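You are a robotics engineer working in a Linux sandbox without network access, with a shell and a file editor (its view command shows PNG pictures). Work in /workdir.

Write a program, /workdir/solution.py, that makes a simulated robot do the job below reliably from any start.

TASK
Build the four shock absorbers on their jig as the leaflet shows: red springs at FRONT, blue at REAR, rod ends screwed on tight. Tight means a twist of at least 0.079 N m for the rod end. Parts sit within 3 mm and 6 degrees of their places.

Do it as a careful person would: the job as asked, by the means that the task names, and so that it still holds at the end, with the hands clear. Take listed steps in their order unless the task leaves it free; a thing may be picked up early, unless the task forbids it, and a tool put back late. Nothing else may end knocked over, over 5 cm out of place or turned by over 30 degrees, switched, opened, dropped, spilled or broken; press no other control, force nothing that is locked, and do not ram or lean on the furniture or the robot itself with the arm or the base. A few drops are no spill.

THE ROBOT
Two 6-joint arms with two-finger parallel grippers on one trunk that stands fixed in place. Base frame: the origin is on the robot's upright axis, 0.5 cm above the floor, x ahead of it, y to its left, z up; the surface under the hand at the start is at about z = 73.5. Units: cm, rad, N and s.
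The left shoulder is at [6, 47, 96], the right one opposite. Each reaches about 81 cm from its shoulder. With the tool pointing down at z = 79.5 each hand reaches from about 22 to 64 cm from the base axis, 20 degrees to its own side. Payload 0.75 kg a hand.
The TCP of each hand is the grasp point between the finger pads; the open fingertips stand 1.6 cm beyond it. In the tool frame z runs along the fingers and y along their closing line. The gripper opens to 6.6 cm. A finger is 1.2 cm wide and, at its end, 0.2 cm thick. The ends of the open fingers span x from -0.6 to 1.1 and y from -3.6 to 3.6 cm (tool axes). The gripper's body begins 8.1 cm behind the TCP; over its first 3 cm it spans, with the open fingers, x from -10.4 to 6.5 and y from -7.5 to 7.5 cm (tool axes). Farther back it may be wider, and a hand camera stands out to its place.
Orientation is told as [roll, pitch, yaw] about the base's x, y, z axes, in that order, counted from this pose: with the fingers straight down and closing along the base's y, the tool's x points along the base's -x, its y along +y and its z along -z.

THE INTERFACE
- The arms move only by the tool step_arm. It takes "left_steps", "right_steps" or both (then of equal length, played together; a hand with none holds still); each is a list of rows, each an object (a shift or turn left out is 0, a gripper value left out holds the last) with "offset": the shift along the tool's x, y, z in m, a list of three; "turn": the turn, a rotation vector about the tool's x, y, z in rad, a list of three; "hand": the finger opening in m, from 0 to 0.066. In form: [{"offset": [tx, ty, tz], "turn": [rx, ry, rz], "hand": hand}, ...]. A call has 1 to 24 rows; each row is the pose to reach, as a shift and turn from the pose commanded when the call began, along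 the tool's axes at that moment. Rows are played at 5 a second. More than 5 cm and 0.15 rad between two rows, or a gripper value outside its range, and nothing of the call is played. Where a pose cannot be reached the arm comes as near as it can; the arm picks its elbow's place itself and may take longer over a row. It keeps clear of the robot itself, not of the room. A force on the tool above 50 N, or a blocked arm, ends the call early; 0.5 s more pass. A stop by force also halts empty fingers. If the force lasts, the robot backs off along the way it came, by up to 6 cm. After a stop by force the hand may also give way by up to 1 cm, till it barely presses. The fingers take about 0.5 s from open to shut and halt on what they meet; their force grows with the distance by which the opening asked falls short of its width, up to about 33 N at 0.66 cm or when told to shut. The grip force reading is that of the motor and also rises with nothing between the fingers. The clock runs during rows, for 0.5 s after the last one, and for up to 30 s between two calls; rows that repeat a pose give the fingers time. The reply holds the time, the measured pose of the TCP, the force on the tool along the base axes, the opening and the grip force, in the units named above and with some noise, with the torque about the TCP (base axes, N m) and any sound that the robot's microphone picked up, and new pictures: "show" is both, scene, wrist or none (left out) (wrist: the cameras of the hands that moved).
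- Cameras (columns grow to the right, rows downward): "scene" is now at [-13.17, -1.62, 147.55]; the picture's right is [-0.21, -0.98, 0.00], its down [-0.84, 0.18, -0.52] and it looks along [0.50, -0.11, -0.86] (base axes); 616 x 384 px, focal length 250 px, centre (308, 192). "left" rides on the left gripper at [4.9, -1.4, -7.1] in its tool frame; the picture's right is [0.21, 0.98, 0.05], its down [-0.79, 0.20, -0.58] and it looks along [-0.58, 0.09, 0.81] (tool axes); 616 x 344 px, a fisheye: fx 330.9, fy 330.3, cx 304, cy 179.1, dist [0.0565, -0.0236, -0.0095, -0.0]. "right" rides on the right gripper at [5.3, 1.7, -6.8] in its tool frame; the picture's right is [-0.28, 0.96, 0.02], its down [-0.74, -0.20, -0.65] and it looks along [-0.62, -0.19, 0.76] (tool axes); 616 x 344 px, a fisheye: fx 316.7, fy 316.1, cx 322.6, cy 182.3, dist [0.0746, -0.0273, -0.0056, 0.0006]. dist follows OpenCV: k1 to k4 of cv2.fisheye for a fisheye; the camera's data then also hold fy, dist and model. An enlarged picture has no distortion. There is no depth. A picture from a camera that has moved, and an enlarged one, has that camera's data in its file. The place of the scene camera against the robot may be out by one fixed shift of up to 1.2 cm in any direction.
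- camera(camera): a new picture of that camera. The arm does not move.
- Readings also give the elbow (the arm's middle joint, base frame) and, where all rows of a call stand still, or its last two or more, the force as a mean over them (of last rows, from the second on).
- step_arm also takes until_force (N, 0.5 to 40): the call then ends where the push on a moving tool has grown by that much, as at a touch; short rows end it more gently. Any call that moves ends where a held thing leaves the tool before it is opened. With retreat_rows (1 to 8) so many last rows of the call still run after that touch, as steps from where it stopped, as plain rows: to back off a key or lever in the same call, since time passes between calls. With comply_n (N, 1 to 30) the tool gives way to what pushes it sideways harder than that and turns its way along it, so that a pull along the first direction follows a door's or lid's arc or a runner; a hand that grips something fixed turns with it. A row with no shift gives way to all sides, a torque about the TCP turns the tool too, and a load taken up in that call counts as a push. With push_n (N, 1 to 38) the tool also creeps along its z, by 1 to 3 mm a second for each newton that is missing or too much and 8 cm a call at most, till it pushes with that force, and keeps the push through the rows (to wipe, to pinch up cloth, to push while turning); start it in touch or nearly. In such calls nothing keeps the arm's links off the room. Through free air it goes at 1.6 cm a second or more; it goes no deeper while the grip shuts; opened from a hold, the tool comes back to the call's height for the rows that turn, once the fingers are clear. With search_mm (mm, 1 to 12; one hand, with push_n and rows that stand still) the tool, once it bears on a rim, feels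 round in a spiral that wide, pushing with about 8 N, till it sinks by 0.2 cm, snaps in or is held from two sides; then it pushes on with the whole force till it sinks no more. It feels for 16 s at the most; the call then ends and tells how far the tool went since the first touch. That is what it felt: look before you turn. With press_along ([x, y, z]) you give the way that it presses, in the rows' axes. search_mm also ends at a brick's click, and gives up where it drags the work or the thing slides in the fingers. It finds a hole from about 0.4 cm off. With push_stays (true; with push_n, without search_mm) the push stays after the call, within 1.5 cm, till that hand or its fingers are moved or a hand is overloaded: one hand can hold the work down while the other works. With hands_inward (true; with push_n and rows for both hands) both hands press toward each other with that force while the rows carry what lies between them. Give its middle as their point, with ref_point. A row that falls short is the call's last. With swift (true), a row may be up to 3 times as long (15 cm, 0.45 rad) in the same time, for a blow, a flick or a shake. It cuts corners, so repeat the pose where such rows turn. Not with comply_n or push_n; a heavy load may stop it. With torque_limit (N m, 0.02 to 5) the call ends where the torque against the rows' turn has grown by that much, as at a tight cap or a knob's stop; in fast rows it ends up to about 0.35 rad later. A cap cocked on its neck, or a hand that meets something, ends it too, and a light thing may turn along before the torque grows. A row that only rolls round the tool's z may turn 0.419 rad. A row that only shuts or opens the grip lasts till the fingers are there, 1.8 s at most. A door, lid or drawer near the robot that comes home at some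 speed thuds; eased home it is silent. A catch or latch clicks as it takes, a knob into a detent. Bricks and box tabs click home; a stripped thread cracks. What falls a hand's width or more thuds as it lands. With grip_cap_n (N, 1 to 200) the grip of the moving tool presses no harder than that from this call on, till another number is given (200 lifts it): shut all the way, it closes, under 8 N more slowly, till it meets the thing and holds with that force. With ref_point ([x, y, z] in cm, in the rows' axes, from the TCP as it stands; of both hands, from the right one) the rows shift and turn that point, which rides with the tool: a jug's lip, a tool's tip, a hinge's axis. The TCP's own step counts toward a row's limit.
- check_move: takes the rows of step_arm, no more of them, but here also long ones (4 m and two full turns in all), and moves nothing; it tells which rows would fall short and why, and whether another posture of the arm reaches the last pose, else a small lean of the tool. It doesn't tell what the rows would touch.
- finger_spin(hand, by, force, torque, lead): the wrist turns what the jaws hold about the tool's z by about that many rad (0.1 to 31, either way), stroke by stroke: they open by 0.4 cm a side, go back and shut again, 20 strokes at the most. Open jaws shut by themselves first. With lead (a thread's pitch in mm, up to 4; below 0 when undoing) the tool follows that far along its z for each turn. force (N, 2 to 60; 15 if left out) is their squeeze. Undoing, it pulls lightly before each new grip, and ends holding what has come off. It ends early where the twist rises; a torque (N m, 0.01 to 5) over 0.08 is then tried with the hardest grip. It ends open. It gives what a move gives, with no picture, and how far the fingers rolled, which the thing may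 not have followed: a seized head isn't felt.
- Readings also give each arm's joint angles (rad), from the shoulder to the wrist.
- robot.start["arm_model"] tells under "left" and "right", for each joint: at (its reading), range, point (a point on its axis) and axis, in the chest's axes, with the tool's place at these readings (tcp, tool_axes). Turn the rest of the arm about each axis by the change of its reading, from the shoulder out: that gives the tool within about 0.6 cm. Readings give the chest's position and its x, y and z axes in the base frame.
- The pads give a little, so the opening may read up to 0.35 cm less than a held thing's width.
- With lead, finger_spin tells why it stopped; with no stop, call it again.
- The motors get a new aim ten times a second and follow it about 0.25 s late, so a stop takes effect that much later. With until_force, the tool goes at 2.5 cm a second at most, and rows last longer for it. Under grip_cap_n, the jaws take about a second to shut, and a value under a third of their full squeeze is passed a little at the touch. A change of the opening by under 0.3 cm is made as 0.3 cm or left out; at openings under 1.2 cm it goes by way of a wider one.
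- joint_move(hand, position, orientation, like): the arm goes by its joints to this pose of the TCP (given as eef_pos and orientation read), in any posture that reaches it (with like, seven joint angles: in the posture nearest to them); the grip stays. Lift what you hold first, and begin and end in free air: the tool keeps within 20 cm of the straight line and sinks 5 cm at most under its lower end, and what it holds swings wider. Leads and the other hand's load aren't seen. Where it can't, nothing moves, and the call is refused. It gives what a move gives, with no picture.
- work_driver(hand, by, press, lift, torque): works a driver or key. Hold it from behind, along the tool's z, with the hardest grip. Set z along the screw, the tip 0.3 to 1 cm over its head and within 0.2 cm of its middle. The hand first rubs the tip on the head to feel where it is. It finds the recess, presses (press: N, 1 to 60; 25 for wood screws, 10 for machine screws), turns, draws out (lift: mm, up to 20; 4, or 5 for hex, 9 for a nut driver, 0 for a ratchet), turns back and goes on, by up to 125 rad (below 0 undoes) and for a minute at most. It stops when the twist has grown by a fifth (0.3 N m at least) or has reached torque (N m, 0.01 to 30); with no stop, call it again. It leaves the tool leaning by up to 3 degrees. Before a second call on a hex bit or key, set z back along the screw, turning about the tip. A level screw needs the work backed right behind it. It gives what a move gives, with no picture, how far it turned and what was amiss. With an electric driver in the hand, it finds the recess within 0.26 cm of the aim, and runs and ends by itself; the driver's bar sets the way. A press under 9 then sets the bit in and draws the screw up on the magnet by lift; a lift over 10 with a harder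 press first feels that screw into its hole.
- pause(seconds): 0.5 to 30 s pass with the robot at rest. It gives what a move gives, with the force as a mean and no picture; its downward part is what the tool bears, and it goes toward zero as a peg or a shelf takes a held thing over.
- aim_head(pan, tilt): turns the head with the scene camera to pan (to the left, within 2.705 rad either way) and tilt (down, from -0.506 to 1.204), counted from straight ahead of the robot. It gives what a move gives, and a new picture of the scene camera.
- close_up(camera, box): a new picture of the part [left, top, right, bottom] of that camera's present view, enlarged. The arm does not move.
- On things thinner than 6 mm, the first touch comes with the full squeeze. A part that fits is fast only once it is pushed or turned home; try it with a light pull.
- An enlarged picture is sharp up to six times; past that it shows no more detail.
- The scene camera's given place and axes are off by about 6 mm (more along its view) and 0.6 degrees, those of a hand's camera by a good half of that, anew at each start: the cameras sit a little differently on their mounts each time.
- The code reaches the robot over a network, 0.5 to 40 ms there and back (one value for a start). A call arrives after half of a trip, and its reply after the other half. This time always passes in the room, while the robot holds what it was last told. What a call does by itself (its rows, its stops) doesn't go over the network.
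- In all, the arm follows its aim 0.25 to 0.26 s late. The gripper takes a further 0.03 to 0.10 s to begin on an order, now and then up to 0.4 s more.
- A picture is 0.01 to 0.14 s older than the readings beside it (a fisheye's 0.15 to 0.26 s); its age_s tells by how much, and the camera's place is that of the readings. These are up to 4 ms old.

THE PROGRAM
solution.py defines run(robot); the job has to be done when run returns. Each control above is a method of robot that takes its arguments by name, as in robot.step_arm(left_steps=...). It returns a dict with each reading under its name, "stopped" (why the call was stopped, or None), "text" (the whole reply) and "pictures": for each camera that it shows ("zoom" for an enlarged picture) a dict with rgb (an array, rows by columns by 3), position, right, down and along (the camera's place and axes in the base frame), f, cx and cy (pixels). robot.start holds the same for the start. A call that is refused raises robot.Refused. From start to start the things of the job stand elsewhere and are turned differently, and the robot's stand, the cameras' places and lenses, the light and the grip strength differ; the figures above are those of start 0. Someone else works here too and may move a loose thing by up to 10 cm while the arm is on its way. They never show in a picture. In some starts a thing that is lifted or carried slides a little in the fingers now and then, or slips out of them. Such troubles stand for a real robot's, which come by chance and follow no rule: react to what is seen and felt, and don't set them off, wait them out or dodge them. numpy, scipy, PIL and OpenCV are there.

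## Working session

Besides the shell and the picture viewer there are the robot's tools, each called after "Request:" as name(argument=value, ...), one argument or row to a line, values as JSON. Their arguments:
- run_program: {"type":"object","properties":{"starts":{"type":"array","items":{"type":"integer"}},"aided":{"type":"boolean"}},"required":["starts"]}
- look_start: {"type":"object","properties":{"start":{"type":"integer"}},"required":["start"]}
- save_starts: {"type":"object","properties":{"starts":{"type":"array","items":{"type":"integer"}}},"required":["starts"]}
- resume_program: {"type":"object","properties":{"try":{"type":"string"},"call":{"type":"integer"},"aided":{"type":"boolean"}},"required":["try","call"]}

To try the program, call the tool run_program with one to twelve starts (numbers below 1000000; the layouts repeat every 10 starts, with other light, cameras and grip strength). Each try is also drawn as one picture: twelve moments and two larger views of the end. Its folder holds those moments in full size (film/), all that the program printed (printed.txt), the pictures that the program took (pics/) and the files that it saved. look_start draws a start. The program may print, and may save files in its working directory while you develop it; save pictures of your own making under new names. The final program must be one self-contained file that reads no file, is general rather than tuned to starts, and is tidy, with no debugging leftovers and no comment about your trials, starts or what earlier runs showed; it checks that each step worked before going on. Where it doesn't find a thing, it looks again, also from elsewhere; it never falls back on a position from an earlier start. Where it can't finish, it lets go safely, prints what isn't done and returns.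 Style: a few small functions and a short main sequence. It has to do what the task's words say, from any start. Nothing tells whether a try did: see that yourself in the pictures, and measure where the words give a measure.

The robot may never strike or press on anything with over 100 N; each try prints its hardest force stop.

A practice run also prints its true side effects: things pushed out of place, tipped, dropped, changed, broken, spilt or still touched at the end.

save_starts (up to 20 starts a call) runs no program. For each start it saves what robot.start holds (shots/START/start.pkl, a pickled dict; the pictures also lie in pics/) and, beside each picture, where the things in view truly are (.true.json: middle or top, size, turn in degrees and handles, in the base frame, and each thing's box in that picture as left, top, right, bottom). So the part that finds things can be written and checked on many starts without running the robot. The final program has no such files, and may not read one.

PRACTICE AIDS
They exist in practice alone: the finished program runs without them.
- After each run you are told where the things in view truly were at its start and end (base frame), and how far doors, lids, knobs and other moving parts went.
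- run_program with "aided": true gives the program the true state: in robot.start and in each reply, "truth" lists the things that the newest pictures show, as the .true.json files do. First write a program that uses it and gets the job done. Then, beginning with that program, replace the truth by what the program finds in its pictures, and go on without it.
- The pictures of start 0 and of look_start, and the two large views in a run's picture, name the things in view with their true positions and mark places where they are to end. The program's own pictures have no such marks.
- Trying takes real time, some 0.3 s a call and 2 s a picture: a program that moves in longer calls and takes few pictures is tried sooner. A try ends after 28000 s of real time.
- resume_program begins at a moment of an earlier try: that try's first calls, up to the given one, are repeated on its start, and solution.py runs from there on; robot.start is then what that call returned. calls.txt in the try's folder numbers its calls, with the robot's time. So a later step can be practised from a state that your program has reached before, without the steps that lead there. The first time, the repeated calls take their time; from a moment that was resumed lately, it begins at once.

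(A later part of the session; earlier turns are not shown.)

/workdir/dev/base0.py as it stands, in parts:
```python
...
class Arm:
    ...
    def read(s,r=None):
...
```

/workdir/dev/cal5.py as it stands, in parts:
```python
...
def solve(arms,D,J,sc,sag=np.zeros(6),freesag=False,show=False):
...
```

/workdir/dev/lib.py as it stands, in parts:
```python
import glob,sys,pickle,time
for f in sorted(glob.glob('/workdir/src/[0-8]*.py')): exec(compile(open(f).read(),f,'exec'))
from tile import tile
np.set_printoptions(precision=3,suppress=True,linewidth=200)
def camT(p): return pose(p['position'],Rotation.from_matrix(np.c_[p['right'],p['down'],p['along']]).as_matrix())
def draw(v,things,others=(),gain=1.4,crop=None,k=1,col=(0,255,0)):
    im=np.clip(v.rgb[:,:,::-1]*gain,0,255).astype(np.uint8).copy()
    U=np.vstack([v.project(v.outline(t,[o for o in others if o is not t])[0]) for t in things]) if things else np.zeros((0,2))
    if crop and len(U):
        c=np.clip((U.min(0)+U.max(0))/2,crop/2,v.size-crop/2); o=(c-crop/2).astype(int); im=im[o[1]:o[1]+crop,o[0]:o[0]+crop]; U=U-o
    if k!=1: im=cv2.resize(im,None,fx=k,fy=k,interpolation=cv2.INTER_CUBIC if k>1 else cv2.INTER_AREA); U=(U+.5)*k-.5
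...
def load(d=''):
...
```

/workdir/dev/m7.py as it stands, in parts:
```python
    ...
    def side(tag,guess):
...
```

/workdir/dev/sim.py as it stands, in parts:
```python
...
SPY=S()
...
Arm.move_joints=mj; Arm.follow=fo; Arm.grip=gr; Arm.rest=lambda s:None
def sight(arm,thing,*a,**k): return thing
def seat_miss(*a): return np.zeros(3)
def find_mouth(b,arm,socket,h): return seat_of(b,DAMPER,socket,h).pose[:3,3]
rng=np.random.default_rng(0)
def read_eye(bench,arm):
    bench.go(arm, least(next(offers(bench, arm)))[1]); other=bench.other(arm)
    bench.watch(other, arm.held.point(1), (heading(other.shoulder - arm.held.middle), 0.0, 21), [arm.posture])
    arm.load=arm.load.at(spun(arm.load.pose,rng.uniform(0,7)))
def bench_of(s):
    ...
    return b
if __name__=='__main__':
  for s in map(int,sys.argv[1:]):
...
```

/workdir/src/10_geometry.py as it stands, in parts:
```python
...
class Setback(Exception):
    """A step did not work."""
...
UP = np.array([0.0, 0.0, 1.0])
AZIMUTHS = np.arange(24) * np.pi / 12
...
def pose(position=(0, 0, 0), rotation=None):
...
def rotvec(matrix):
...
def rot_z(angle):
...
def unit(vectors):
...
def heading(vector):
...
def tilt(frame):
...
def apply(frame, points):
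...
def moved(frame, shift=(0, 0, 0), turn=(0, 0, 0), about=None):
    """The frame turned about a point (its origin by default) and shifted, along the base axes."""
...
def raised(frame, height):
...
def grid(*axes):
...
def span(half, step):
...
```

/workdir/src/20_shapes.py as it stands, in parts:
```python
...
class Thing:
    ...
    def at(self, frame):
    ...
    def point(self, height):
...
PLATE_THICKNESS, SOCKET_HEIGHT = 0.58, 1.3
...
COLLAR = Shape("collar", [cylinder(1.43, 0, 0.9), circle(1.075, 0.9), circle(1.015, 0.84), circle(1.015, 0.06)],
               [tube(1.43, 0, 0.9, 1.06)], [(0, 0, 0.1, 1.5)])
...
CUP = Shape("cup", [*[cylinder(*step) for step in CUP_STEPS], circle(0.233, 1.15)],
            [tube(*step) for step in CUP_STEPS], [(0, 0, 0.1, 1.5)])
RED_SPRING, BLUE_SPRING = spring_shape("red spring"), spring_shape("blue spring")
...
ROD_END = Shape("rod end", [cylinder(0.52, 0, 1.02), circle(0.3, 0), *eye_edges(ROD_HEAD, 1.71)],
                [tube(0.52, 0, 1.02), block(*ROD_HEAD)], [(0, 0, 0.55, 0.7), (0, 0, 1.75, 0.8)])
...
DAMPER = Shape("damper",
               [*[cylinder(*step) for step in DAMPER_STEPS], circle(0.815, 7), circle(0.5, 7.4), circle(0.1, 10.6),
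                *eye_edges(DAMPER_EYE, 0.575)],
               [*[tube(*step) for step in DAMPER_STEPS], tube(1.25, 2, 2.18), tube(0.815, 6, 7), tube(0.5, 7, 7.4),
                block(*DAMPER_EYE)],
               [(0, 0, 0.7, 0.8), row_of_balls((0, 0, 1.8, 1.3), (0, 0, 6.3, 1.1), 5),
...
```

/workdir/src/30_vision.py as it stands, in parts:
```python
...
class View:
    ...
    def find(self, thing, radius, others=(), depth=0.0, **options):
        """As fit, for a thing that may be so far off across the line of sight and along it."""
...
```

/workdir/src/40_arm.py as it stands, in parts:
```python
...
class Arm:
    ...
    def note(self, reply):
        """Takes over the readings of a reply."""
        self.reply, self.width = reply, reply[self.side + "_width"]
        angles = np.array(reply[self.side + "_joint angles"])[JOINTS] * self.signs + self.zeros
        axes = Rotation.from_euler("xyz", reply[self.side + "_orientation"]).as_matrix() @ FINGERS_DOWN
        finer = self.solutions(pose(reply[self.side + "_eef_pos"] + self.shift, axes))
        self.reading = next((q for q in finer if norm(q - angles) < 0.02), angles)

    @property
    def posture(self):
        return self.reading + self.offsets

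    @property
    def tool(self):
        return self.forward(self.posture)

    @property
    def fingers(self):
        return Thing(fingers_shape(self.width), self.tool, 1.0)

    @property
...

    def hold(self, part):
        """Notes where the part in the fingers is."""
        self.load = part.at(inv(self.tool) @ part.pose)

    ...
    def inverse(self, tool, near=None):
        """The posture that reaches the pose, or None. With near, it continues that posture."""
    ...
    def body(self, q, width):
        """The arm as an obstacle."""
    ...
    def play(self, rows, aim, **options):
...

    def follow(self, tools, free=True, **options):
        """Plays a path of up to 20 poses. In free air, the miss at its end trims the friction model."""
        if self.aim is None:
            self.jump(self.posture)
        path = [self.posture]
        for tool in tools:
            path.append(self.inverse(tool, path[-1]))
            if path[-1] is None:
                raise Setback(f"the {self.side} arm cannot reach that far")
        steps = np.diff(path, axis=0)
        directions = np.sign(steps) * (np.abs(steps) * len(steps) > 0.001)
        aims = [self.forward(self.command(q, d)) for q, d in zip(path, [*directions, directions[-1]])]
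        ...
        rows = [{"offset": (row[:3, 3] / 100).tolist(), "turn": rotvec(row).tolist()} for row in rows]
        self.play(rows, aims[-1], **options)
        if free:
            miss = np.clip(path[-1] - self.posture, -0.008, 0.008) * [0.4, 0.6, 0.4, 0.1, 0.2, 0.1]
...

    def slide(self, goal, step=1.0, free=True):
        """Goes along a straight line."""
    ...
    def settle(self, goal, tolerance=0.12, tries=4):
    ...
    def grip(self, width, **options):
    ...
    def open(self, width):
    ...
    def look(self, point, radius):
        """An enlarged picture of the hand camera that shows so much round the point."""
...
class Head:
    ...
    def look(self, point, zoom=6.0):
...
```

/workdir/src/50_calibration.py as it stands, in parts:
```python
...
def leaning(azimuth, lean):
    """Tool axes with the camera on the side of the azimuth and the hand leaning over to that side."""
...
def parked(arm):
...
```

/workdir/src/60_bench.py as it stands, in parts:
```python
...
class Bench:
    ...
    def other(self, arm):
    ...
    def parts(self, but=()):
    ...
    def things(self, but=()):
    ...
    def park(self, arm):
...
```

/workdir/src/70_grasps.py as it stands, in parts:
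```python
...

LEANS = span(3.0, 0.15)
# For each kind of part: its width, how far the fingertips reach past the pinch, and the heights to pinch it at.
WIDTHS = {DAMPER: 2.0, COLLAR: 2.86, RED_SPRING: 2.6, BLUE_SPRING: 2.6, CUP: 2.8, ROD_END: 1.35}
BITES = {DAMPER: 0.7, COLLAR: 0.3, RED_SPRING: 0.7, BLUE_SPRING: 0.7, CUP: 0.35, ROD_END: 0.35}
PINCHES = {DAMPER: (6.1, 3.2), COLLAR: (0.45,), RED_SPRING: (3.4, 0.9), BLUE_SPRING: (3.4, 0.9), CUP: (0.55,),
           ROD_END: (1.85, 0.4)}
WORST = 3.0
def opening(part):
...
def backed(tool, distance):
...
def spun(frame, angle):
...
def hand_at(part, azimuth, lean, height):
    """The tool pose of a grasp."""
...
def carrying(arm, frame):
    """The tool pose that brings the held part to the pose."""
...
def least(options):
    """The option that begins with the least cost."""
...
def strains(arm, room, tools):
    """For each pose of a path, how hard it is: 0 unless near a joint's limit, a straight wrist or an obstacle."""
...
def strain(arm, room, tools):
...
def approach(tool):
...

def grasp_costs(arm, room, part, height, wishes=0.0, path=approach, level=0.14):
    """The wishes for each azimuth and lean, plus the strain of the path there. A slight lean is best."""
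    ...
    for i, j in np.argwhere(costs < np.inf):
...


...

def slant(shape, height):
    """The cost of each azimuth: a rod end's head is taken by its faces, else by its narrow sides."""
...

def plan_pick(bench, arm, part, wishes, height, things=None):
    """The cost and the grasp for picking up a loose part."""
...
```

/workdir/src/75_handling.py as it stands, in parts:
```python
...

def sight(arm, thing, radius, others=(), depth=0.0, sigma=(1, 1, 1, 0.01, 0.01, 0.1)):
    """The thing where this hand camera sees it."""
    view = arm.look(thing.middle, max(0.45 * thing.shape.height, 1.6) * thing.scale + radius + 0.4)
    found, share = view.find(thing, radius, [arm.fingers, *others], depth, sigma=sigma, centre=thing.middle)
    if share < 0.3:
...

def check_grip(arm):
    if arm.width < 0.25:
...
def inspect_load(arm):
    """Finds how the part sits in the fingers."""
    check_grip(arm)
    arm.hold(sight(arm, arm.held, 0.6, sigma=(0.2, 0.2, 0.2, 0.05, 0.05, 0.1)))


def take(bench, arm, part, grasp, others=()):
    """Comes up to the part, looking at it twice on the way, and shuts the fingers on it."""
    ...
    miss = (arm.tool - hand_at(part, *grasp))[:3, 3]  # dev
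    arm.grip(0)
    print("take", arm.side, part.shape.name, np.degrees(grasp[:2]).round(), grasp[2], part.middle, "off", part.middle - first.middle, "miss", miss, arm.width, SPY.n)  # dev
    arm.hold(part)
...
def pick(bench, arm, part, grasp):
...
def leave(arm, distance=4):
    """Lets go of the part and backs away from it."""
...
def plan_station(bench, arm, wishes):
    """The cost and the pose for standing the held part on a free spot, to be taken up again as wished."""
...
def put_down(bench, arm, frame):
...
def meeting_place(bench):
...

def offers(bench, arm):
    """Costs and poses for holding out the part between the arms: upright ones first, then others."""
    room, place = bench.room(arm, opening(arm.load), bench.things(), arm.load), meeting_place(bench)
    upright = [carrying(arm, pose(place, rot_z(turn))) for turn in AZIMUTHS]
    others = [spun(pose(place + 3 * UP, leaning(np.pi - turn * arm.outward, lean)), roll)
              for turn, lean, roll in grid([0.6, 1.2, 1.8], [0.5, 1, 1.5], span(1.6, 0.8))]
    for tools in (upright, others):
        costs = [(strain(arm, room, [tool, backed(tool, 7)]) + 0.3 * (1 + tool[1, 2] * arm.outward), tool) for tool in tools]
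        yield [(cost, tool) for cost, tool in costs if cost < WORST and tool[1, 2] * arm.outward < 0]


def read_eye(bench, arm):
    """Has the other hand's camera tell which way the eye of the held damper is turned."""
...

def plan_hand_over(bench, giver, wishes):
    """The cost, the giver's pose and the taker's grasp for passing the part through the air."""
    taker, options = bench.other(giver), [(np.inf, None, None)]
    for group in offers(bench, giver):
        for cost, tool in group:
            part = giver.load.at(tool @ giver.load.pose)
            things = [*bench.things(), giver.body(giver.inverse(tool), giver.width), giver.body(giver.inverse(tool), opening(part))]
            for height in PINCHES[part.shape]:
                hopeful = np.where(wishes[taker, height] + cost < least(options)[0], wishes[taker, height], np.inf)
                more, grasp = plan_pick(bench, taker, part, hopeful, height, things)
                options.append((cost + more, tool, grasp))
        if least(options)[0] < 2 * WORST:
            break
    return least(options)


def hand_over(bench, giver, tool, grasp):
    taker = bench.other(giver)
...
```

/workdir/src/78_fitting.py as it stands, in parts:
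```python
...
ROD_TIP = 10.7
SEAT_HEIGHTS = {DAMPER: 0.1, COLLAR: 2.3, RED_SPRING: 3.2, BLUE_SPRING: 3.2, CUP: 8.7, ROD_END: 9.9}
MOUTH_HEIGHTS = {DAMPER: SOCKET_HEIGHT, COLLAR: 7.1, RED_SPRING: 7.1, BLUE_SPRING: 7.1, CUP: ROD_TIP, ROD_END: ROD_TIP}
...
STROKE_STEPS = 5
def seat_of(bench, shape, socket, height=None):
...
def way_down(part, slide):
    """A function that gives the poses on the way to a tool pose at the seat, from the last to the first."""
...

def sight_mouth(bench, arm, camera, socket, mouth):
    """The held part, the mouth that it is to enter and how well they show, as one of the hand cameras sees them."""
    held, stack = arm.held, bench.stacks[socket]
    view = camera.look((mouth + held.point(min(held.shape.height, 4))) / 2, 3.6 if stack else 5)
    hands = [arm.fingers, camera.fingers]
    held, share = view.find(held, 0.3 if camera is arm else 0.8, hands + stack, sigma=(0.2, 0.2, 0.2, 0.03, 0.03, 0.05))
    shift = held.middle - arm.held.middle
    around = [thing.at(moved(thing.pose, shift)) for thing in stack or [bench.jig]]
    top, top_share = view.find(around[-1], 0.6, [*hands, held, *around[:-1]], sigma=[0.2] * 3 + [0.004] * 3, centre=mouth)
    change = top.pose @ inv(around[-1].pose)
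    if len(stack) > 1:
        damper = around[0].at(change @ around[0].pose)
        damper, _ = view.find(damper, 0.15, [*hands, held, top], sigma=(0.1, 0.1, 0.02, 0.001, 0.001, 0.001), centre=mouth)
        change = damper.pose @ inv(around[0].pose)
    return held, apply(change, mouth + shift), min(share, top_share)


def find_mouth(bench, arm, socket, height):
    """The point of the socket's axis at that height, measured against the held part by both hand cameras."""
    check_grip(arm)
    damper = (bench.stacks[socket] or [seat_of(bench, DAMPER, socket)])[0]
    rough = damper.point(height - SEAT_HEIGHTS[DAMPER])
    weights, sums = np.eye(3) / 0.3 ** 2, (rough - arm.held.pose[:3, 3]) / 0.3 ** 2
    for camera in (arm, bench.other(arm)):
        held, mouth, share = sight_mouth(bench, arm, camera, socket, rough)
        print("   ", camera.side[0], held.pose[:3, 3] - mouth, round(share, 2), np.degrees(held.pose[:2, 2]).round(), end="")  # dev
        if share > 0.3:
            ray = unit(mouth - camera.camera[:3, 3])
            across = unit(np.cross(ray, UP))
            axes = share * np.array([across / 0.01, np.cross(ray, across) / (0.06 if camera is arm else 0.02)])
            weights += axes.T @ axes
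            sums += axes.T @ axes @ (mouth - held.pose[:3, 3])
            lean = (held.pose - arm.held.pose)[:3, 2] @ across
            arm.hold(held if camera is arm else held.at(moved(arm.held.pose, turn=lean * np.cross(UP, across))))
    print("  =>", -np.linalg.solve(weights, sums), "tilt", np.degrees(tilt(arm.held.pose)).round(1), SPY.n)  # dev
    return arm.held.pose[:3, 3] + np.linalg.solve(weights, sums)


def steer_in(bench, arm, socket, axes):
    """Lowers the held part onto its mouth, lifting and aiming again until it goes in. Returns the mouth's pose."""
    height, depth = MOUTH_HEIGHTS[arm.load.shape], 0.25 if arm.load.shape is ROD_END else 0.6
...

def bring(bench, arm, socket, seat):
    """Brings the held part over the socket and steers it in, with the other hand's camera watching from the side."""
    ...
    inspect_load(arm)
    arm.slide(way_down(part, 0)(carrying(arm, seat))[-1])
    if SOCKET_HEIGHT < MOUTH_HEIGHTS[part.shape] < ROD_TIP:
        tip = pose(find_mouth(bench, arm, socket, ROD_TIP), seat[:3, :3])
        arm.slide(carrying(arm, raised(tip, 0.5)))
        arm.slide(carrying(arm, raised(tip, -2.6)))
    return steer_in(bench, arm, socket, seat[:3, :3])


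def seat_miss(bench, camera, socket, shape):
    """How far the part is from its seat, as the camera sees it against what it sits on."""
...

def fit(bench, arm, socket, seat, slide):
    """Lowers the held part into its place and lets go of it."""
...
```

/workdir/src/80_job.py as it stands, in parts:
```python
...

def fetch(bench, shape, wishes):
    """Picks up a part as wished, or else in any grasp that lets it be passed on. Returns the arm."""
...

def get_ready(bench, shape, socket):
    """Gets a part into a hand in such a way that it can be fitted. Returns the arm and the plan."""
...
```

```bash
cd /workdir && python3 - <<'EOF'
def sub(p,*pairs):
    s=open(p).read()
    for a,b in zip(pairs[::2],pairs[1::2]):
        assert s.count(a)==1,(p,a,s.count(a)); s=s.replace(a,b)
    open(p,'w').write(s)
def cut(p,a,b,new):
    s=open(p).read(); i=s.index(a); j=s.index(b,i) if b else len(s); open(p,'w').write(s[:i]+new+s[j:])
import inspect
open('dev/ed.py','w').write('''import glob
def P(p): return p if '/' in p else glob.glob('/workdir/src/%s*.py'%p)[0]
def sub(p,*pairs):
    p=P(p); s=open(p).read()
    for a,b in zip(pairs[::2],pairs[1::2]):
        assert s.count(a)==1,(p,a,s.count(a)); s=s.replace(a,b)
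    open(p,'w').write(s)
def cut(p,a,b,new):
    p=P(p); s=open(p).read(); i=s.index(a); j=s.index(b,i) if b else len(s); open(p,'w').write(s[:i]+new+s[j:])
''')
EOF
cd dev && python3 - <<'EOF'
from ed import *
sub('40','''        self.play(rows, aims[-1], **options)
''','''        swift = any(norm(rotvec(b @ inv(a))) > 0.14 for a, b in zip([self.aim, *aims], aims))
        self.play(rows, aims[-1], swift=swift)
''','def follow(self, tools, free=True, **options):','def follow(self, tools, free=True):',
'''    def hold(self, part):''','''    @property
    def twist(self):
        return self.reply[self.side + "_ft_torque"][2]

    def hold(self, part):''')
sub('70','(6.1, 3.2)','(6.3, 3.1)')
cut('70','def grasp_costs','def slant','''def hand_costs(part):
    """The cost of each azimuth and lean: the fingers should close about level, and lean slightly."""
    up = np.einsum("i,ijk->jk", part.pose[2, :3], GRASP_AXES).reshape(len(AZIMUTHS), len(LEANS), 3)
    costs = 0.6 * np.abs(np.arctan2(-up[..., 0], -up[..., 2]) - 0.4) + 3 * np.abs(up[..., 1])
    return np.where((up[..., 2] < 0.2) & (np.abs(up[..., 1]) < 0.3), costs, np.inf)


def grasp_costs(arm, room, part, height, path):
    """The cost of each azimuth and lean, with the strain of the path there."""
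    costs = hand_costs(part)
    for i, j in np.argwhere(costs < np.inf):
        costs[i, j] += strain(arm, room, path(hand_at(part, AZIMUTHS[i], LEANS[j], height)))
    return costs


''')
cut('70','def plan_pick',None,'''def plan_pick(arm, room, part, height, wishes, limit):
    """The cost and the grasp for taking a part, if any is cheaper than the limit."""
    costs, best = hand_costs(part) + wishes + slant(part.shape, height), (np.inf, None)
    for i, j in zip(*np.unravel_index(np.argsort(costs, None), costs.shape)):
        if costs[i, j] >= min(best[0], limit) or norm(part.middle - arm.shoulder) > sum(arm.links):
            break
        grasp = AZIMUTHS[i], LEANS[j], height
        best = least([best, (costs[i, j] + strain(arm, room, approach(hand_at(part, *grasp))), grasp)])
    return best


def plan_fetch(bench, parts, wishes, things=None):
    """The cost, the arm, the part and the grasp of the best pick. Wishes are costs by arm and height."""
    best = np.inf, None, None, None
    for ((arm, height), wish), part in itertools.product(wishes.items(), parts):
        room = bench.room(arm, opening(part), [thing for thing in things or bench.things() if thing is not part])
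        cost, grasp = plan_pick(arm, room, part, height, wish, best[0])
        best = least([best, (cost, arm, part, grasp)])
    return best


''')
sub('70','''LEANS = span(3.0, 0.15)
''','''LEANS = span(3.0, 0.15)
GRASP_AXES = np.stack([leaning(*angles) for angles in grid(AZIMUTHS, LEANS)], 1)
''')
cut('75','def plan_hand_over','def hand_over','''def plan_hand_over(bench, giver, wishes):
    """The cost, the giver's pose and the taker's grasp for passing the part through the air."""
    taker, best = bench.other(giver), (np.inf, None, None)
    for cost, tool in offers(bench, giver):
        part = giver.load.at(tool @ giver.load.pose)
        hands = [giver.body(giver.inverse(tool), width) for width in (giver.width, opening(part))]
        room = bench.room(taker, opening(part), bench.things() + hands)
        for height in PINCHES[part.shape]:
            more, grasp = plan_pick(taker, room, part, height, wishes[taker, height] + cost, best[0])
            best = least([best, (more, tool, grasp)])
    return best


''')
cut('75','def offers','def read_eye','''def offers(bench, arm):
    """Costs and poses for holding out the part between the arms, best upright."""
    room, place = bench.room(arm, opening(arm.load), bench.things(), arm.load), meeting_place(bench)
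    tools = [carrying(arm, pose(place, rot_z(turn))) for turn in AZIMUTHS]
    tools += [spun(pose(place + 3 * UP, leaning(np.pi - turn * arm.outward, lean)), roll)
              for turn, lean, roll in grid([0.6, 1.2, 1.8], [0.5, 1, 1.5], span(1.6, 0.8))]
    costs = [(strain(arm, room, [tool, backed(tool, 7)]) + 0.3 * (1 + tool[1, 2] * arm.outward)
              + 0.5 * tilt(tool @ arm.load.pose), tool) for tool in tools if tool[1, 2] * arm.outward < 0]
    return sorted((option for option in costs if option[0] < WORST), key=lambda option: option[0])


''')
sub('75','least(next(offers(bench, arm)))[1]','offers(bench, arm)[0][1]',
'''    arm.hold(sight(arm, arm.held, 0.6, sigma=(0.2, 0.2, 0.2, 0.05, 0.05, 0.1)))
''','''    held, share = find_held(look_at(arm, arm.held, 0.8), arm.held, 0.8, [arm.fingers])
    if share < 0.3:
        raise Setback(f"the {held.shape.name} does not show in the {arm.side} hand")
    if norm(held.middle - arm.held.middle) > .2 or tilt(inv(held.pose) @ arm.held.pose) > .04: print("  load moved", held.middle - arm.held.middle, np.degrees(tilt(inv(held.pose) @ arm.held.pose)).round(), round(share, 2), SPY.n)  # dev
    arm.hold(held)
''','''def sight(arm,''','''def look_at(arm, thing, radius):
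    return arm.look(thing.middle, max(0.45 * thing.shape.height, 1.6) * thing.scale + radius + 0.4)


def sight(arm,''','''    view = arm.look(thing.middle, max(0.45 * thing.shape.height, 1.6) * thing.scale + radius + 0.4)
''','''    view = look_at(arm, thing, radius)
''','''def check_grip''','''def find_held(view, part, radius, others):
    """The held part as the view shows it. It counts as tilted in the fingers only if that fits clearly better."""
    straight, share = view.find(part, radius, others, sigma=(0.2, 0.2, 0.2, 0.0005, 0.0005, 0.005), centre=part.middle)
    tilted, better = view.fit(straight, others, 16, (0.1, 0.1, 0.1, 0.1, 0.1, 0.05), straight.middle)
    return (tilted, better) if better > share + 0.12 / part.shape.height else (straight, share)


def check_grip''','sigma=(1, 1, 1, 0.01, 0.01, 0.1)):','sigma=(1, 1, 1, 0.002, 0.002, 0.1)):',
'''def take(bench, arm, part, grasp, others=()):''','''def take(bench, arm, part, grasp, others=(), squeeze=200):''','''    arm.grip(0)
''','''    arm.grip(0, grip_cap_n=squeeze)
''')
cut('78','def sight_mouth','def bring','''def sight_mouth(bench, arm, camera, socket, mouth):
    """The held part, the mouth that it is to enter and how well they show, as one of the hand cameras sees them."""
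    held, stack, hands = arm.held, bench.stacks[socket], [arm.fingers, camera.fingers]
    view = camera.look((mouth + held.point(min(held.shape.height, 3))) / 2, 3.6 if stack else 5)
    held, share = find_held(view, held, 0.3 if camera is arm else 0.8, hands + stack)
    change, radius = pose(held.middle - arm.held.middle), 0.6
    for landmark in stack[2:][-1:] + (stack or [bench.jig])[:1]:
        around = [thing.at(change @ thing.pose) for thing in stack if thing is not landmark]
        seen, shown = view.find(landmark.at(change @ landmark.pose), radius, [*hands, held, *around],
                                sigma=[radius / 3] * 2 + [radius ** 2 / 2] + [0.002] * 3, centre=mouth)
        change, radius, share = seen.pose @ inv(landmark.pose), 0.15, min(share, shown)
    return held, apply(change, mouth), share


def find_mouth(bench, arm, socket, height):
    """The point of the socket's axis at that height, measured against the held part by both hand cameras."""
    check_grip(arm)
    rough = seat_of(bench, DAMPER, socket, height).point(0)
    weights, sums = np.eye(3) / 0.25 ** 2, (rough - arm.held.point(0)) / 0.25 ** 2
    for camera in (arm, bench.other(arm)):
        held, mouth, share = sight_mouth(bench, arm, camera, socket, rough)
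        print("   ", camera.side[0], held.pose[:3, 3] - mouth, round(share, 2), np.degrees(held.pose[:2, 2]).round(), end="")  # dev
        if share > 0.3:
            ray = unit(mouth - camera.camera[:3, 3])
            across = unit(np.cross(ray, UP))
            axes = share * np.array([across / 0.01, np.cross(ray, across) / (0.06 if camera is arm else 0.02), ray / 0.12])
            weights += axes.T @ axes
            sums += axes.T @ axes @ (mouth - held.point(0))
            if camera is arm:
                arm.hold(held)
    print("  =>", -np.linalg.solve(weights, sums), SPY.n)  # dev
    return arm.held.point(0) + np.linalg.solve(weights, sums)


def wiggle(arm, frame, radius, twist=0.0):
    """Rubs the held part round in a spiral that closes in on the pose."""
    arm.follow([carrying(arm, moved(frame, share * radius * rot_z(15 * share)[:, 0], twist * np.sin(9 * share) * UP))
                for share in np.linspace(1, 0, 20)], free=False)


def steer_in(bench, arm, socket, mouth):
    """Lowers the held part onto its mouth, lifting and aiming again until it goes in. Returns the mouth's pose."""
    shape, axes, drift = arm.load.shape, mouth[:3, :3], np.zeros(3)
    height, depth = MOUTH_HEIGHTS[shape], 0.35 if shape is ROD_END else 0.65
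    for _ in range(10):
        arm.settle(carrying(arm, raised(mouth, 0.3)), 0.1, 3)
        mouth = pose(find_mouth(bench, arm, socket, height), axes)
        if norm((arm.held.pose - mouth)[:2, 3]) > 0.15:
            continue
        goal = moved(mouth, -drift - (depth + 0.2) * UP)
        arm.slide(carrying(arm, goal), 0.25, free=False)
        miss = (arm.held.pose - mouth)[:3, 3]
        print("  peck", miss)  # dev
        if miss[2] > -0.6 * depth:
            drift[:2] += 0.5 * np.clip(miss[:2], -0.15, 0.15)
            wiggle(arm, goal, 0.25, 0.05 * (shape is DAMPER))
            print("  wiggle", (arm.held.pose - mouth)[:3, 3])  # dev
        miss = arm.held.point(0) - find_mouth(bench, arm, socket, height)
        if miss[2] < -0.6 * depth and norm(miss[:2]) < 0.3:
            return pose(arm.held.point(0) - miss, axes)
    raise Setback(f"the {shape.name} does not go in")


''')
cut('78','''    arm.slide(way_down(part, 0)''','def seat_miss','''    arm.slide(way_down(part, 0)(carrying(arm, seat))[-1])
    top = SOCKET_HEIGHT if part.shape is DAMPER else ROD_TIP
    tip = pose(find_mouth(bench, arm, socket, top), seat[:3, :3])
    if MOUTH_HEIGHTS[part.shape] < top:
        arm.slide(carrying(arm, raised(tip, 0.3)))
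    return steer_in(bench, arm, socket, raised(tip, (MOUTH_HEIGHTS[part.shape] - top) * bench.scale))


''')
cut('78','def fit(',None,'''def turn_about(arm, tool, axis, start, end, step):
    """Swings the hand clockwise round a vertical axis, between two angles counted from the tool pose."""
    angles = np.linspace(start, end, int(abs(end - start) / step) + 2)[1:]
    arm.follow([moved(tool, turn=-angle * UP, about=axis) for angle in angles], free=False)


def fit(bench, arm, socket, seat, slide):
    """Lowers the held part into its place, or starts it on the thread, and lets go of it."""
    shape = arm.load.shape
    mouth = bring(bench, arm, socket, seat)
    goal = carrying(arm, raised(mouth, (SEAT_HEIGHTS[shape] - MOUTH_HEIGHTS[shape]) * bench.scale + slide - 0.2))
    if shape is ROD_END:
        turn_about(arm, raised(goal, 0.2), mouth[:3, 3], 0, AZIMUTHS[STROKE_STEPS], 0.12)
    else:
        arm.slide(goal, 0.5, free=False)
        print("  down", slide, (arm.tool - goal)[:3, 3])  # dev
    part = seat_of(bench, shape, socket)
    part = part.at(spun(part.pose, heading((inv(part.pose) @ leave(arm).pose)[:, 0]) * (shape is ROD_END)))
    seat_miss(bench, bench.other(arm), socket, part)
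    bench.stacks[socket].append(part)


# ---------------------------------------------------------------- screwing

PITCH, THREAD_LENGTH = 0.07, 0.4
# The fingers squeeze so gently that the rod end forces them open at about three times the twist asked for.
SCREWING_SQUEEZE, TIGHT = 14, 0.079


def plan_strokes(bench, part):
    """The arm, the grasp and the angle of the longest easy strokes, up to half a turn."""
    options = []
    for arm in bench.arms:
        room = bench.room(arm, opening(part), bench.things([part]))
        for azimuth, lean in grid(AZIMUTHS, np.arange(-0.9, 1.3, 0.3)):
            grasp = azimuth, lean, PINCHES[ROD_END][0]
            tools = (hand_at(part, azimuth - angle, *grasp[1:]) for angle in AZIMUTHS[:13])
            costs = strains(arm, room, itertools.chain([backed(hand_at(part, *grasp), 6)], tools))
            costs = np.maximum.accumulate([0, *itertools.takewhile(np.isfinite, costs)])[2:]
            options += [(cost + 4 / angle + 0.2 * abs(lean - 0.1), arm, grasp, angle)
                        for cost, angle in zip(costs, AZIMUTHS) if angle > 1.2]
    if not options:
        raise Setback("no hand has room to turn the rod end")
    return least(options)[1:]


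def tighten(bench, socket):
    """Screws the rod end down stroke by stroke, until its twist is felt or forces the fingers open."""
    part = bench.stacks[socket][-1]
    arm, grasp, angle = plan_strokes(bench, part)
    bench.park(bench.other(arm))
    take(bench, arm, part.at(raised(part.pose, THREAD_LENGTH)), grasp, squeeze=SCREWING_SQUEEZE)
    start, axis, twists = hand_at(arm.held, *grasp), arm.held.middle, []
    for turns in np.arange(0, 9, angle / (2 * np.pi)):
        tool, width = raised(start, -0.1 - min(PITCH * turns, THREAD_LENGTH)), arm.width
        turn_about(arm, tool, axis, 0, angle, 0.3)
        twists.append(arm.twist)
        print("(%.2f %.2f %.2f)" % (width, arm.width, arm.twist), end=" ")  # dev
        if arm.width > width + 0.25 or twists[-1] > np.median(twists) + 2 * TIGHT:
            break
        arm.grip(opening(part))
        turn_about(arm, tool, axis, angle, 0, 0.4)
        arm.grip(0)
        check_grip(arm)
    print("tight", np.degrees(angle), turns, SPY.n)  # dev
    leave(arm)


''')
cut('80','def fetch','def get_ready','''def handy(bench, shape, extra=0.0):
    """Wishes for a grasp that only has to let the part be put down or passed on."""
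    return dict.fromkeys(itertools.product(bench.arms, PINCHES[shape]), extra + 2.0 * (np.abs(LEANS - 0.05) > 0.9))


def fetch(bench, shape, wishes):
    """Picks up a part as wished, or else in any grasp that lets it be passed on. Returns the arm."""
    if shape is DAMPER:
        wishes = {key: np.minimum(wish, 0.7 * key[1] + np.abs(LEANS - 1)).mean(0) for key, wish in wishes.items()}
    else:
        detours = handy(bench, shape, 1.5 + min(wish.min() for wish in wishes.values()))
        wishes = {key: np.minimum(wish, detours[key]) for key, wish in wishes.items()}
    cost, arm, part, grasp = plan_fetch(bench, [part for part in bench.loose if part.shape is shape], wishes)
    print("fetch", shape.name, round(cost, 2))  # dev
    if arm is None:
        raise Setback(f"no {shape.name} can be picked up")
    pick(bench, arm, part, grasp)
    if shape is DAMPER:
        read_eye(bench, arm)
    return arm


def bring_forward(bench):
    """Moves the parts that the standing shock absorbers would put out of reach to free spots before the jig."""
    built = [seat_of(bench, shape, socket) for shape in (DAMPER, RED_SPRING, ROD_END) for socket in range(4)]
    for part in [part for part in bench.loose if part.shape is not DAMPER]:
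        wishes = handy(bench, part.shape)
        later, unbuilt = (plan_fetch(bench, [part], wishes, bench.things(bench.parts()) + more)[0] for more in (built, []))
        if later > unbuilt + 1.5:
            cost, arm, _, grasp = plan_fetch(bench, [part], wishes)
            print("forward", part.shape.name, part.middle, np.array([later, unbuilt, cost]))  # dev
            if cost + 1.5 < later:
                pick(bench, arm, part, grasp)
                put_down(bench, arm, plan_station(bench, arm, wishes)[1])


''')
s=open('sim.py').read()
s=s.replace("least(next(offers(bench, arm)))[1]","offers(bench, arm)[0][1]").replace("def seat_miss","Arm.twist=0\ndef inspect_load(a): pass\ndef seat_miss")
s=s[:s.index("if __name__")]+'''def print(*a,**k):
    t=' '.join(map(str,a)); w=t.split()
    if w[0]=='take': t='%s%s/%s'%(w[1][0].upper(),a[4],a[3][1])
    elif w[0] in('fetch','hand'): t=w[0][0]+w[-1]
    elif w[0]=='plan': t='p'+w[3]
    elif w[0]=='put': t='put%s'%a[2][:2].round()
    elif w[0] in('peck','down') or t[0]=='(': return
    sys.stdout.write(t+' '); sys.stdout.flush()
if __name__=='__main__':
  for s in map(int,sys.argv[1:]):
    b=bench_of(s); t0=time.time(); SPY.clock=0; print('\\n=====',s)
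    for shapes in ([DAMPER]*4,[COLLAR]*4,[RED_SPRING]*2+[BLUE_SPRING]*2,[CUP]*4,[ROD_END]*4):
        print('\\n'+shapes[0].name)
        for k in ((1,0,2,3) if shapes[0] is RED_SPRING else (1,2,0,3)):
            try:
                if shapes[k] is DAMPER: bring_forward(b)
                arm,plan=get_ready(b,shapes[k],k); fit(b,arm,k,*plan)
                if shapes[k] is ROD_END: tighten(b,k)
            except Exception as e:
                print('FAIL',repr(e),[f.name for f in traceback.extract_tb(e.__traceback__)][1:])
                for a in b.arms: a.load=None; a.reading=parked(a)-a.offsets
                b.stacks[k].append(seat_of(b,shapes[k],k))
            print('|')
        for a in b.arms: b.park(a)
    print('t',round(SPY.clock),'cpu',round(time.time()-t0))
'''
open('sim.py','w').write(s)
EOF
export OMP_NUM_THREADS=1; (timeout 550 python3 sim.py 0 1 2 > o1.txt 2>&1 &  timeout 550 python3 sim.py 5 6 7 > o2.txt 2>&1; wait); cat o1.txt o2.txt
```

```text
===== 0 
damper forward blue spring [60.128 -3.927 76.37 ] [  inf 1.867 1.867] R3.4/43.0 put[34.  0.] forward cup [63.422 -8.169 74.064] [  inf 5.428 5.428] R0.55/-43.0 put[34. -8.] forward cup [55.183 -9.931 74.064] [  inf 0.031 0.031] R0.55/26.0 put[30.  4.] FAIL TypeError('grasp_costs() takes 5 positional arguments but 6 were given') ['get_ready', 'seat_wishes'] | FAIL TypeError('grasp_costs() takes 5 positional arguments but 6 were given') ['get_ready', 'seat_wishes'] | FAIL TypeError('grasp_costs() takes 5 positional arguments but 6 were given') ['get_ready', 'seat_wishes'] | FAIL TypeError('grasp_costs() takes 5 positional arguments but 6 were given') ['get_ready', 'seat_wishes'] | 
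collar FAIL TypeError('grasp_costs() takes 5 positional arguments but 6 were given') ['get_ready', 'seat_wishes'] | FAIL TypeError('grasp_costs() takes 5 positional arguments but 6 were given') ['get_ready', 'seat_wishes'] | FAIL TypeError('grasp_costs() takes 5 positional arguments but 6 were given') ['get_ready', 'seat_wishes'] | FAIL TypeError('grasp_costs() takes 5 positional arguments but 6 were given') ['get_ready', 'seat_wishes'] | 
red spring FAIL TypeError('grasp_costs() takes 5 positional arguments but 6 were given') ['get_ready', 'seat_wishes'] | FAIL TypeError('grasp_costs() takes 5 positional arguments but 6 were given') ['get_ready', 'seat_wishes'] | FAIL TypeError('grasp_costs() takes 5 positional arguments but 6 were given') ['get_ready', 'seat_wishes'] | FAIL TypeError('grasp_costs() takes 5 positional arguments but 6 were given') ['get_ready', 'seat_wishes'] | 
cup FAIL TypeError('grasp_costs() takes 5 positional arguments but 6 were given') ['get_ready', 'seat_wishes'] | FAIL TypeError('grasp_costs() takes 5 positional arguments but 6 were given') ['get_ready', 'seat_wishes'] | FAIL TypeError('grasp_costs() takes 5 positional arguments but 6 were given') ['get_ready', 'seat_wishes'] | FAIL TypeError('grasp_costs() takes 5 positional arguments but 6 were given') ['get_ready', 'seat_wishes'] | 
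rod end FAIL TypeError('grasp_costs() takes 5 positional arguments but 6 were given') ['get_ready', 'seat_wishes'] | FAIL TypeError('grasp_costs() takes 5 positional arguments but 6 were given') ['get_ready', 'seat_wishes'] | FAIL TypeError('grasp_costs() takes 5 positional arguments but 6 were given') ['get_ready', 'seat_wishes'] | FAIL TypeError('grasp_costs() takes 5 positional arguments but 6 were given') ['get_ready', 'seat_wishes'] | t 74 cpu 4 
===== 1 
damper FAIL TypeError('grasp_costs() takes 5 positional arguments but 6 were given') ['get_ready', 'seat_wishes'] | FAIL TypeError('grasp_costs() takes 5 positional arguments but 6 were given') ['get_ready', 'seat_wishes'] | FAIL TypeError('grasp_costs() takes 5 positional arguments but 6 were given') ['get_ready', 'seat_wishes'] | FAIL TypeError('grasp_costs() takes 5 positional arguments but 6 were given') ['get_ready', 'seat_wishes'] | 
collar FAIL TypeError('grasp_costs() takes 5 positional arguments but 6 were given') ['get_ready', 'seat_wishes'] | FAIL TypeError('grasp_costs() takes 5 positional arguments but 6 were given') ['get_ready', 'seat_wishes'] | FAIL TypeError('grasp_costs() takes 5 positional arguments but 6 were given') ['get_ready', 'seat_wishes'] | FAIL TypeError('grasp_costs() takes 5 positional arguments but 6 were given') ['get_ready', 'seat_wishes'] | 
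red spring FAIL TypeError('grasp_costs() takes 5 positional arguments but 6 were given') ['get_ready', 'seat_wishes'] | FAIL TypeError('grasp_costs() takes 5 positional arguments but 6 were given') ['get_ready', 'seat_wishes'] | FAIL TypeError('grasp_costs() takes 5 positional arguments but 6 were given') ['get_ready', 'seat_wishes'] | FAIL TypeError('grasp_costs() takes 5 positional arguments but 6 were given') ['get_ready', 'seat_wishes'] | 
cup FAIL TypeError('grasp_costs() takes 5 positional arguments but 6 were given') ['get_ready', 'seat_wishes'] | FAIL TypeError('grasp_costs() takes 5 positional arguments but 6 were given') ['get_ready', 'seat_wishes'] | FAIL TypeError('grasp_costs() takes 5 positional arguments but 6 were given') ['get_ready', 'seat_wishes'] | FAIL TypeError('grasp_costs() takes 5 positional arguments but 6 were given') ['get_ready', 'seat_wishes'] | 
rod end FAIL TypeError('grasp_costs() takes 5 positional arguments but 6 were given') ['get_ready', 'seat_wishes'] | FAIL TypeError('grasp_costs() takes 5 positional arguments but 6 were given') ['get_ready', 'seat_wishes'] | FAIL TypeError('grasp_costs() takes 5 positional arguments but 6 were given') ['get_ready', 'seat_wishes'] | FAIL TypeError('grasp_costs() takes 5 positional arguments but 6 were given') ['get_ready', 'seat_wishes'] | t 0 cpu 3 
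===== 2 
damper forward red spring [56.279 -4.194 77.059] [ inf 0.33 0.33] R3.4/34.0 put[34.  0.] forward rod end [ 39.517 -30.262  74.814] [ inf 8.86 8.86] R1.85/-52.0 put[ 30. -20.] FAIL TypeError('grasp_costs() takes 5 positional arguments but 6 were given') ['get_ready', 'seat_wishes'] | FAIL TypeError('grasp_costs() takes 5 positional arguments but 6 were given') ['get_ready', 'seat_wishes'] | FAIL TypeError('grasp_costs() takes 5 positional arguments but 6 were given') ['get_ready', 'seat_wishes'] | FAIL TypeError('grasp_costs() takes 5 positional arguments but 6 were given') ['get_ready', 'seat_wishes'] | 
collar FAIL TypeError('grasp_costs() takes 5 positional arguments but 6 were given') ['get_ready', 'seat_wishes'] | FAIL TypeError('grasp_costs() takes 5 positional arguments but 6 were given') ['get_ready', 'seat_wishes'] | FAIL TypeError('grasp_costs() takes 5 positional arguments but 6 were given') ['get_ready', 'seat_wishes'] | FAIL TypeError('grasp_costs() takes 5 positional arguments but 6 were given') ['get_ready', 'seat_wishes'] | 
red spring FAIL TypeError('grasp_costs() takes 5 positional arguments but 6 were given') ['get_ready', 'seat_wishes'] | FAIL TypeError('grasp_costs() takes 5 positional arguments but 6 were given') ['get_ready', 'seat_wishes'] | FAIL TypeError('grasp_costs() takes 5 positional arguments but 6 were given') ['get_ready', 'seat_wishes'] | FAIL TypeError('grasp_costs() takes 5 positional arguments but 6 were given') ['get_ready', 'seat_wishes'] | 
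cup FAIL TypeError('grasp_costs() takes 5 positional arguments but 6 were given') ['get_ready', 'seat_wishes'] | FAIL TypeError('grasp_costs() takes 5 positional arguments but 6 were given') ['get_ready', 'seat_wishes'] | FAIL TypeError('grasp_costs() takes 5 positional arguments but 6 were given') ['get_ready', 'seat_wishes'] | FAIL TypeError('grasp_costs() takes 5 positional arguments but 6 were given') ['get_ready', 'seat_wishes'] | 
rod end FAIL TypeError('grasp_costs() takes 5 positional arguments but 6 were given') ['get_ready', 'seat_wishes'] | FAIL TypeError('grasp_costs() takes 5 positional arguments but 6 were given') ['get_ready', 'seat_wishes'] | FAIL TypeError('grasp_costs() takes 5 positional arguments but 6 were given') ['get_ready', 'seat_wishes'] | FAIL TypeError('grasp_costs() takes 5 positional arguments but 6 were given') ['get_ready', 'seat_wishes'] | t 50 cpu 4 
===== 5 
damper forward blue spring [63.015 -4.533 76.325] [  inf 9.519 9.519] R3.4/-43.0 put[34.  0.] forward collar [ 61.663 -13.184  73.85 ] [2.425 0.625 0.625] R0.45/34.0 put[30. -4.] FAIL TypeError('grasp_costs() takes 5 positional arguments but 6 were given') ['get_ready', 'seat_wishes'] | FAIL TypeError('grasp_costs() takes 5 positional arguments but 6 were given') ['get_ready', 'seat_wishes'] | FAIL TypeError('grasp_costs() takes 5 positional arguments but 6 were given') ['get_ready', 'seat_wishes'] | FAIL TypeError('grasp_costs() takes 5 positional arguments but 6 were given') ['get_ready', 'seat_wishes'] | 
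collar FAIL TypeError('grasp_costs() takes 5 positional arguments but 6 were given') ['get_ready', 'seat_wishes'] | FAIL TypeError('grasp_costs() takes 5 positional arguments but 6 were given') ['get_ready', 'seat_wishes'] | FAIL TypeError('grasp_costs() takes 5 positional arguments but 6 were given') ['get_ready', 'seat_wishes'] | FAIL TypeError('grasp_costs() takes 5 positional arguments but 6 were given') ['get_ready', 'seat_wishes'] | 
red spring FAIL TypeError('grasp_costs() takes 5 positional arguments but 6 were given') ['get_ready', 'seat_wishes'] | FAIL TypeError('grasp_costs() takes 5 positional arguments but 6 were given') ['get_ready', 'seat_wishes'] | FAIL TypeError('grasp_costs() takes 5 positional arguments but 6 were given') ['get_ready', 'seat_wishes'] | FAIL TypeError('grasp_costs() takes 5 positional arguments but 6 were given') ['get_ready', 'seat_wishes'] | 
cup FAIL TypeError('grasp_costs() takes 5 positional arguments but 6 were given') ['get_ready', 'seat_wishes'] | FAIL TypeError('grasp_costs() takes 5 positional arguments but 6 were given') ['get_ready', 'seat_wishes'] | FAIL TypeError('grasp_costs() takes 5 positional arguments but 6 were given') ['get_ready', 'seat_wishes'] | FAIL TypeError('grasp_costs() takes 5 positional arguments but 6 were given') ['get_ready', 'seat_wishes'] | 
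rod end FAIL TypeError('grasp_costs() takes 5 positional arguments but 6 were given') ['get_ready', 'seat_wishes'] | FAIL TypeError('grasp_costs() takes 5 positional arguments but 6 were given') ['get_ready', 'seat_wishes'] | FAIL TypeError('grasp_costs() takes 5 positional arguments but 6 were given') ['get_ready', 'seat_wishes'] | FAIL TypeError('grasp_costs() takes 5 positional arguments but 6 were given') ['get_ready', 'seat_wishes'] | t 51 cpu 2 
===== 6 
damper forward cup [62.47  -7.376 74.042] [  inf 5.171 5.171] R0.55/43.0 put[34.  0.] forward cup [61.133  6.178 74.042] [   inf 12.415 12.415] L0.55/43.0 put[30. -4.] FAIL TypeError('grasp_costs() takes 5 positional arguments but 6 were given') ['get_ready', 'seat_wishes'] | FAIL TypeError('grasp_costs() takes 5 positional arguments but 6 were given') ['get_ready', 'seat_wishes'] | FAIL TypeError('grasp_costs() takes 5 positional arguments but 6 were given') ['get_ready', 'seat_wishes'] | FAIL TypeError('grasp_costs() takes 5 positional arguments but 6 were given') ['get_ready', 'seat_wishes'] | 
collar FAIL TypeError('grasp_costs() takes 5 positional arguments but 6 were given') ['get_ready', 'seat_wishes'] | FAIL TypeError('grasp_costs() takes 5 positional arguments but 6 were given') ['get_ready', 'seat_wishes'] | FAIL TypeError('grasp_costs() takes 5 positional arguments but 6 were given') ['get_ready', 'seat_wishes'] | FAIL TypeError('grasp_costs() takes 5 positional arguments but 6 were given') ['get_ready', 'seat_wishes'] | 
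red spring FAIL TypeError('grasp_costs() takes 5 positional arguments but 6 were given') ['get_ready', 'seat_wishes'] | FAIL TypeError('grasp_costs() takes 5 positional arguments but 6 were given') ['get_ready', 'seat_wishes'] | FAIL TypeError('grasp_costs() takes 5 positional arguments but 6 were given') ['get_ready', 'seat_wishes'] | FAIL TypeError('grasp_costs() takes 5 positional arguments but 6 were given') ['get_ready', 'seat_wishes'] | 
cup FAIL TypeError('grasp_costs() takes 5 positional arguments but 6 were given') ['get_ready', 'seat_wishes'] | FAIL TypeError('grasp_costs() takes 5 positional arguments but 6 were given') ['get_ready', 'seat_wishes'] | FAIL TypeError('grasp_costs() takes 5 positional arguments but 6 were given') ['get_ready', 'seat_wishes'] | FAIL TypeError('grasp_costs() takes 5 positional arguments but 6 were given') ['get_ready', 'seat_wishes'] | 
rod end FAIL TypeError('grasp_costs() takes 5 positional arguments but 6 were given') ['get_ready', 'seat_wishes'] | FAIL TypeError('grasp_costs() takes 5 positional arguments but 6 were given') ['get_ready', 'seat_wishes'] | FAIL TypeError('grasp_costs() takes 5 positional arguments but 6 were given') ['get_ready', 'seat_wishes'] | FAIL TypeError('grasp_costs() takes 5 positional arguments but 6 were given') ['get_ready', 'seat_wishes'] | t 55 cpu 4 
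===== 7 
damper forward red spring [58.3   -0.538 76.418] [5.307 2.981 3.226] R3.4/52.0 put[30.  0.] FAIL TypeError('grasp_costs() takes 5 positional arguments but 6 were given') ['get_ready', 'seat_wishes'] | FAIL TypeError('grasp_costs() takes 5 positional arguments but 6 were given') ['get_ready', 'seat_wishes'] | FAIL TypeError('grasp_costs() takes 5 positional arguments but 6 were given') ['get_ready', 'seat_wishes'] | FAIL TypeError('grasp_costs() takes 5 positional arguments but 6 were given') ['get_ready', 'seat_wishes'] | 
collar FAIL TypeError('grasp_costs() takes 5 positional arguments but 6 were given') ['get_ready', 'seat_wishes'] | FAIL TypeError('grasp_costs() takes 5 positional arguments but 6 were given') ['get_ready', 'seat_wishes'] | FAIL TypeError('grasp_costs() takes 5 positional arguments but 6 were given') ['get_ready', 'seat_wishes'] | FAIL TypeError('grasp_costs() takes 5 positional arguments but 6 were given') ['get_ready', 'seat_wishes'] | 
red spring FAIL TypeError('grasp_costs() takes 5 positional arguments but 6 were given') ['get_ready', 'seat_wishes'] | FAIL TypeError('grasp_costs() takes 5 positional arguments but 6 were given') ['get_ready', 'seat_wishes'] | FAIL TypeError('grasp_costs() takes 5 positional arguments but 6 were given') ['get_ready', 'seat_wishes'] | FAIL TypeError('grasp_costs() takes 5 positional arguments but 6 were given') ['get_ready', 'seat_wishes'] | 
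cup FAIL TypeError('grasp_costs() takes 5 positional arguments but 6 were given') ['get_ready', 'seat_wishes'] | FAIL TypeError('grasp_costs() takes 5 positional arguments but 6 were given') ['get_ready', 'seat_wishes'] | FAIL TypeError('grasp_costs() takes 5 positional arguments but 6 were given') ['get_ready', 'seat_wishes'] | FAIL TypeError('grasp_costs() takes 5 positional arguments but 6 were given') ['get_ready', 'seat_wishes'] | 
rod end FAIL TypeError('grasp_costs() takes 5 positional arguments but 6 were given') ['get_ready', 'seat_wishes'] | FAIL TypeError('grasp_costs() takes 5 positional arguments but 6 were given') ['get_ready', 'seat_wishes'] | FAIL TypeError('grasp_costs() takes 5 positional arguments but 6 were given') ['get_ready', 'seat_wishes'] | FAIL TypeError('grasp_costs() takes 5 positional arguments but 6 were given') ['get_ready', 'seat_wishes'] | t 24 cpu 4 
```

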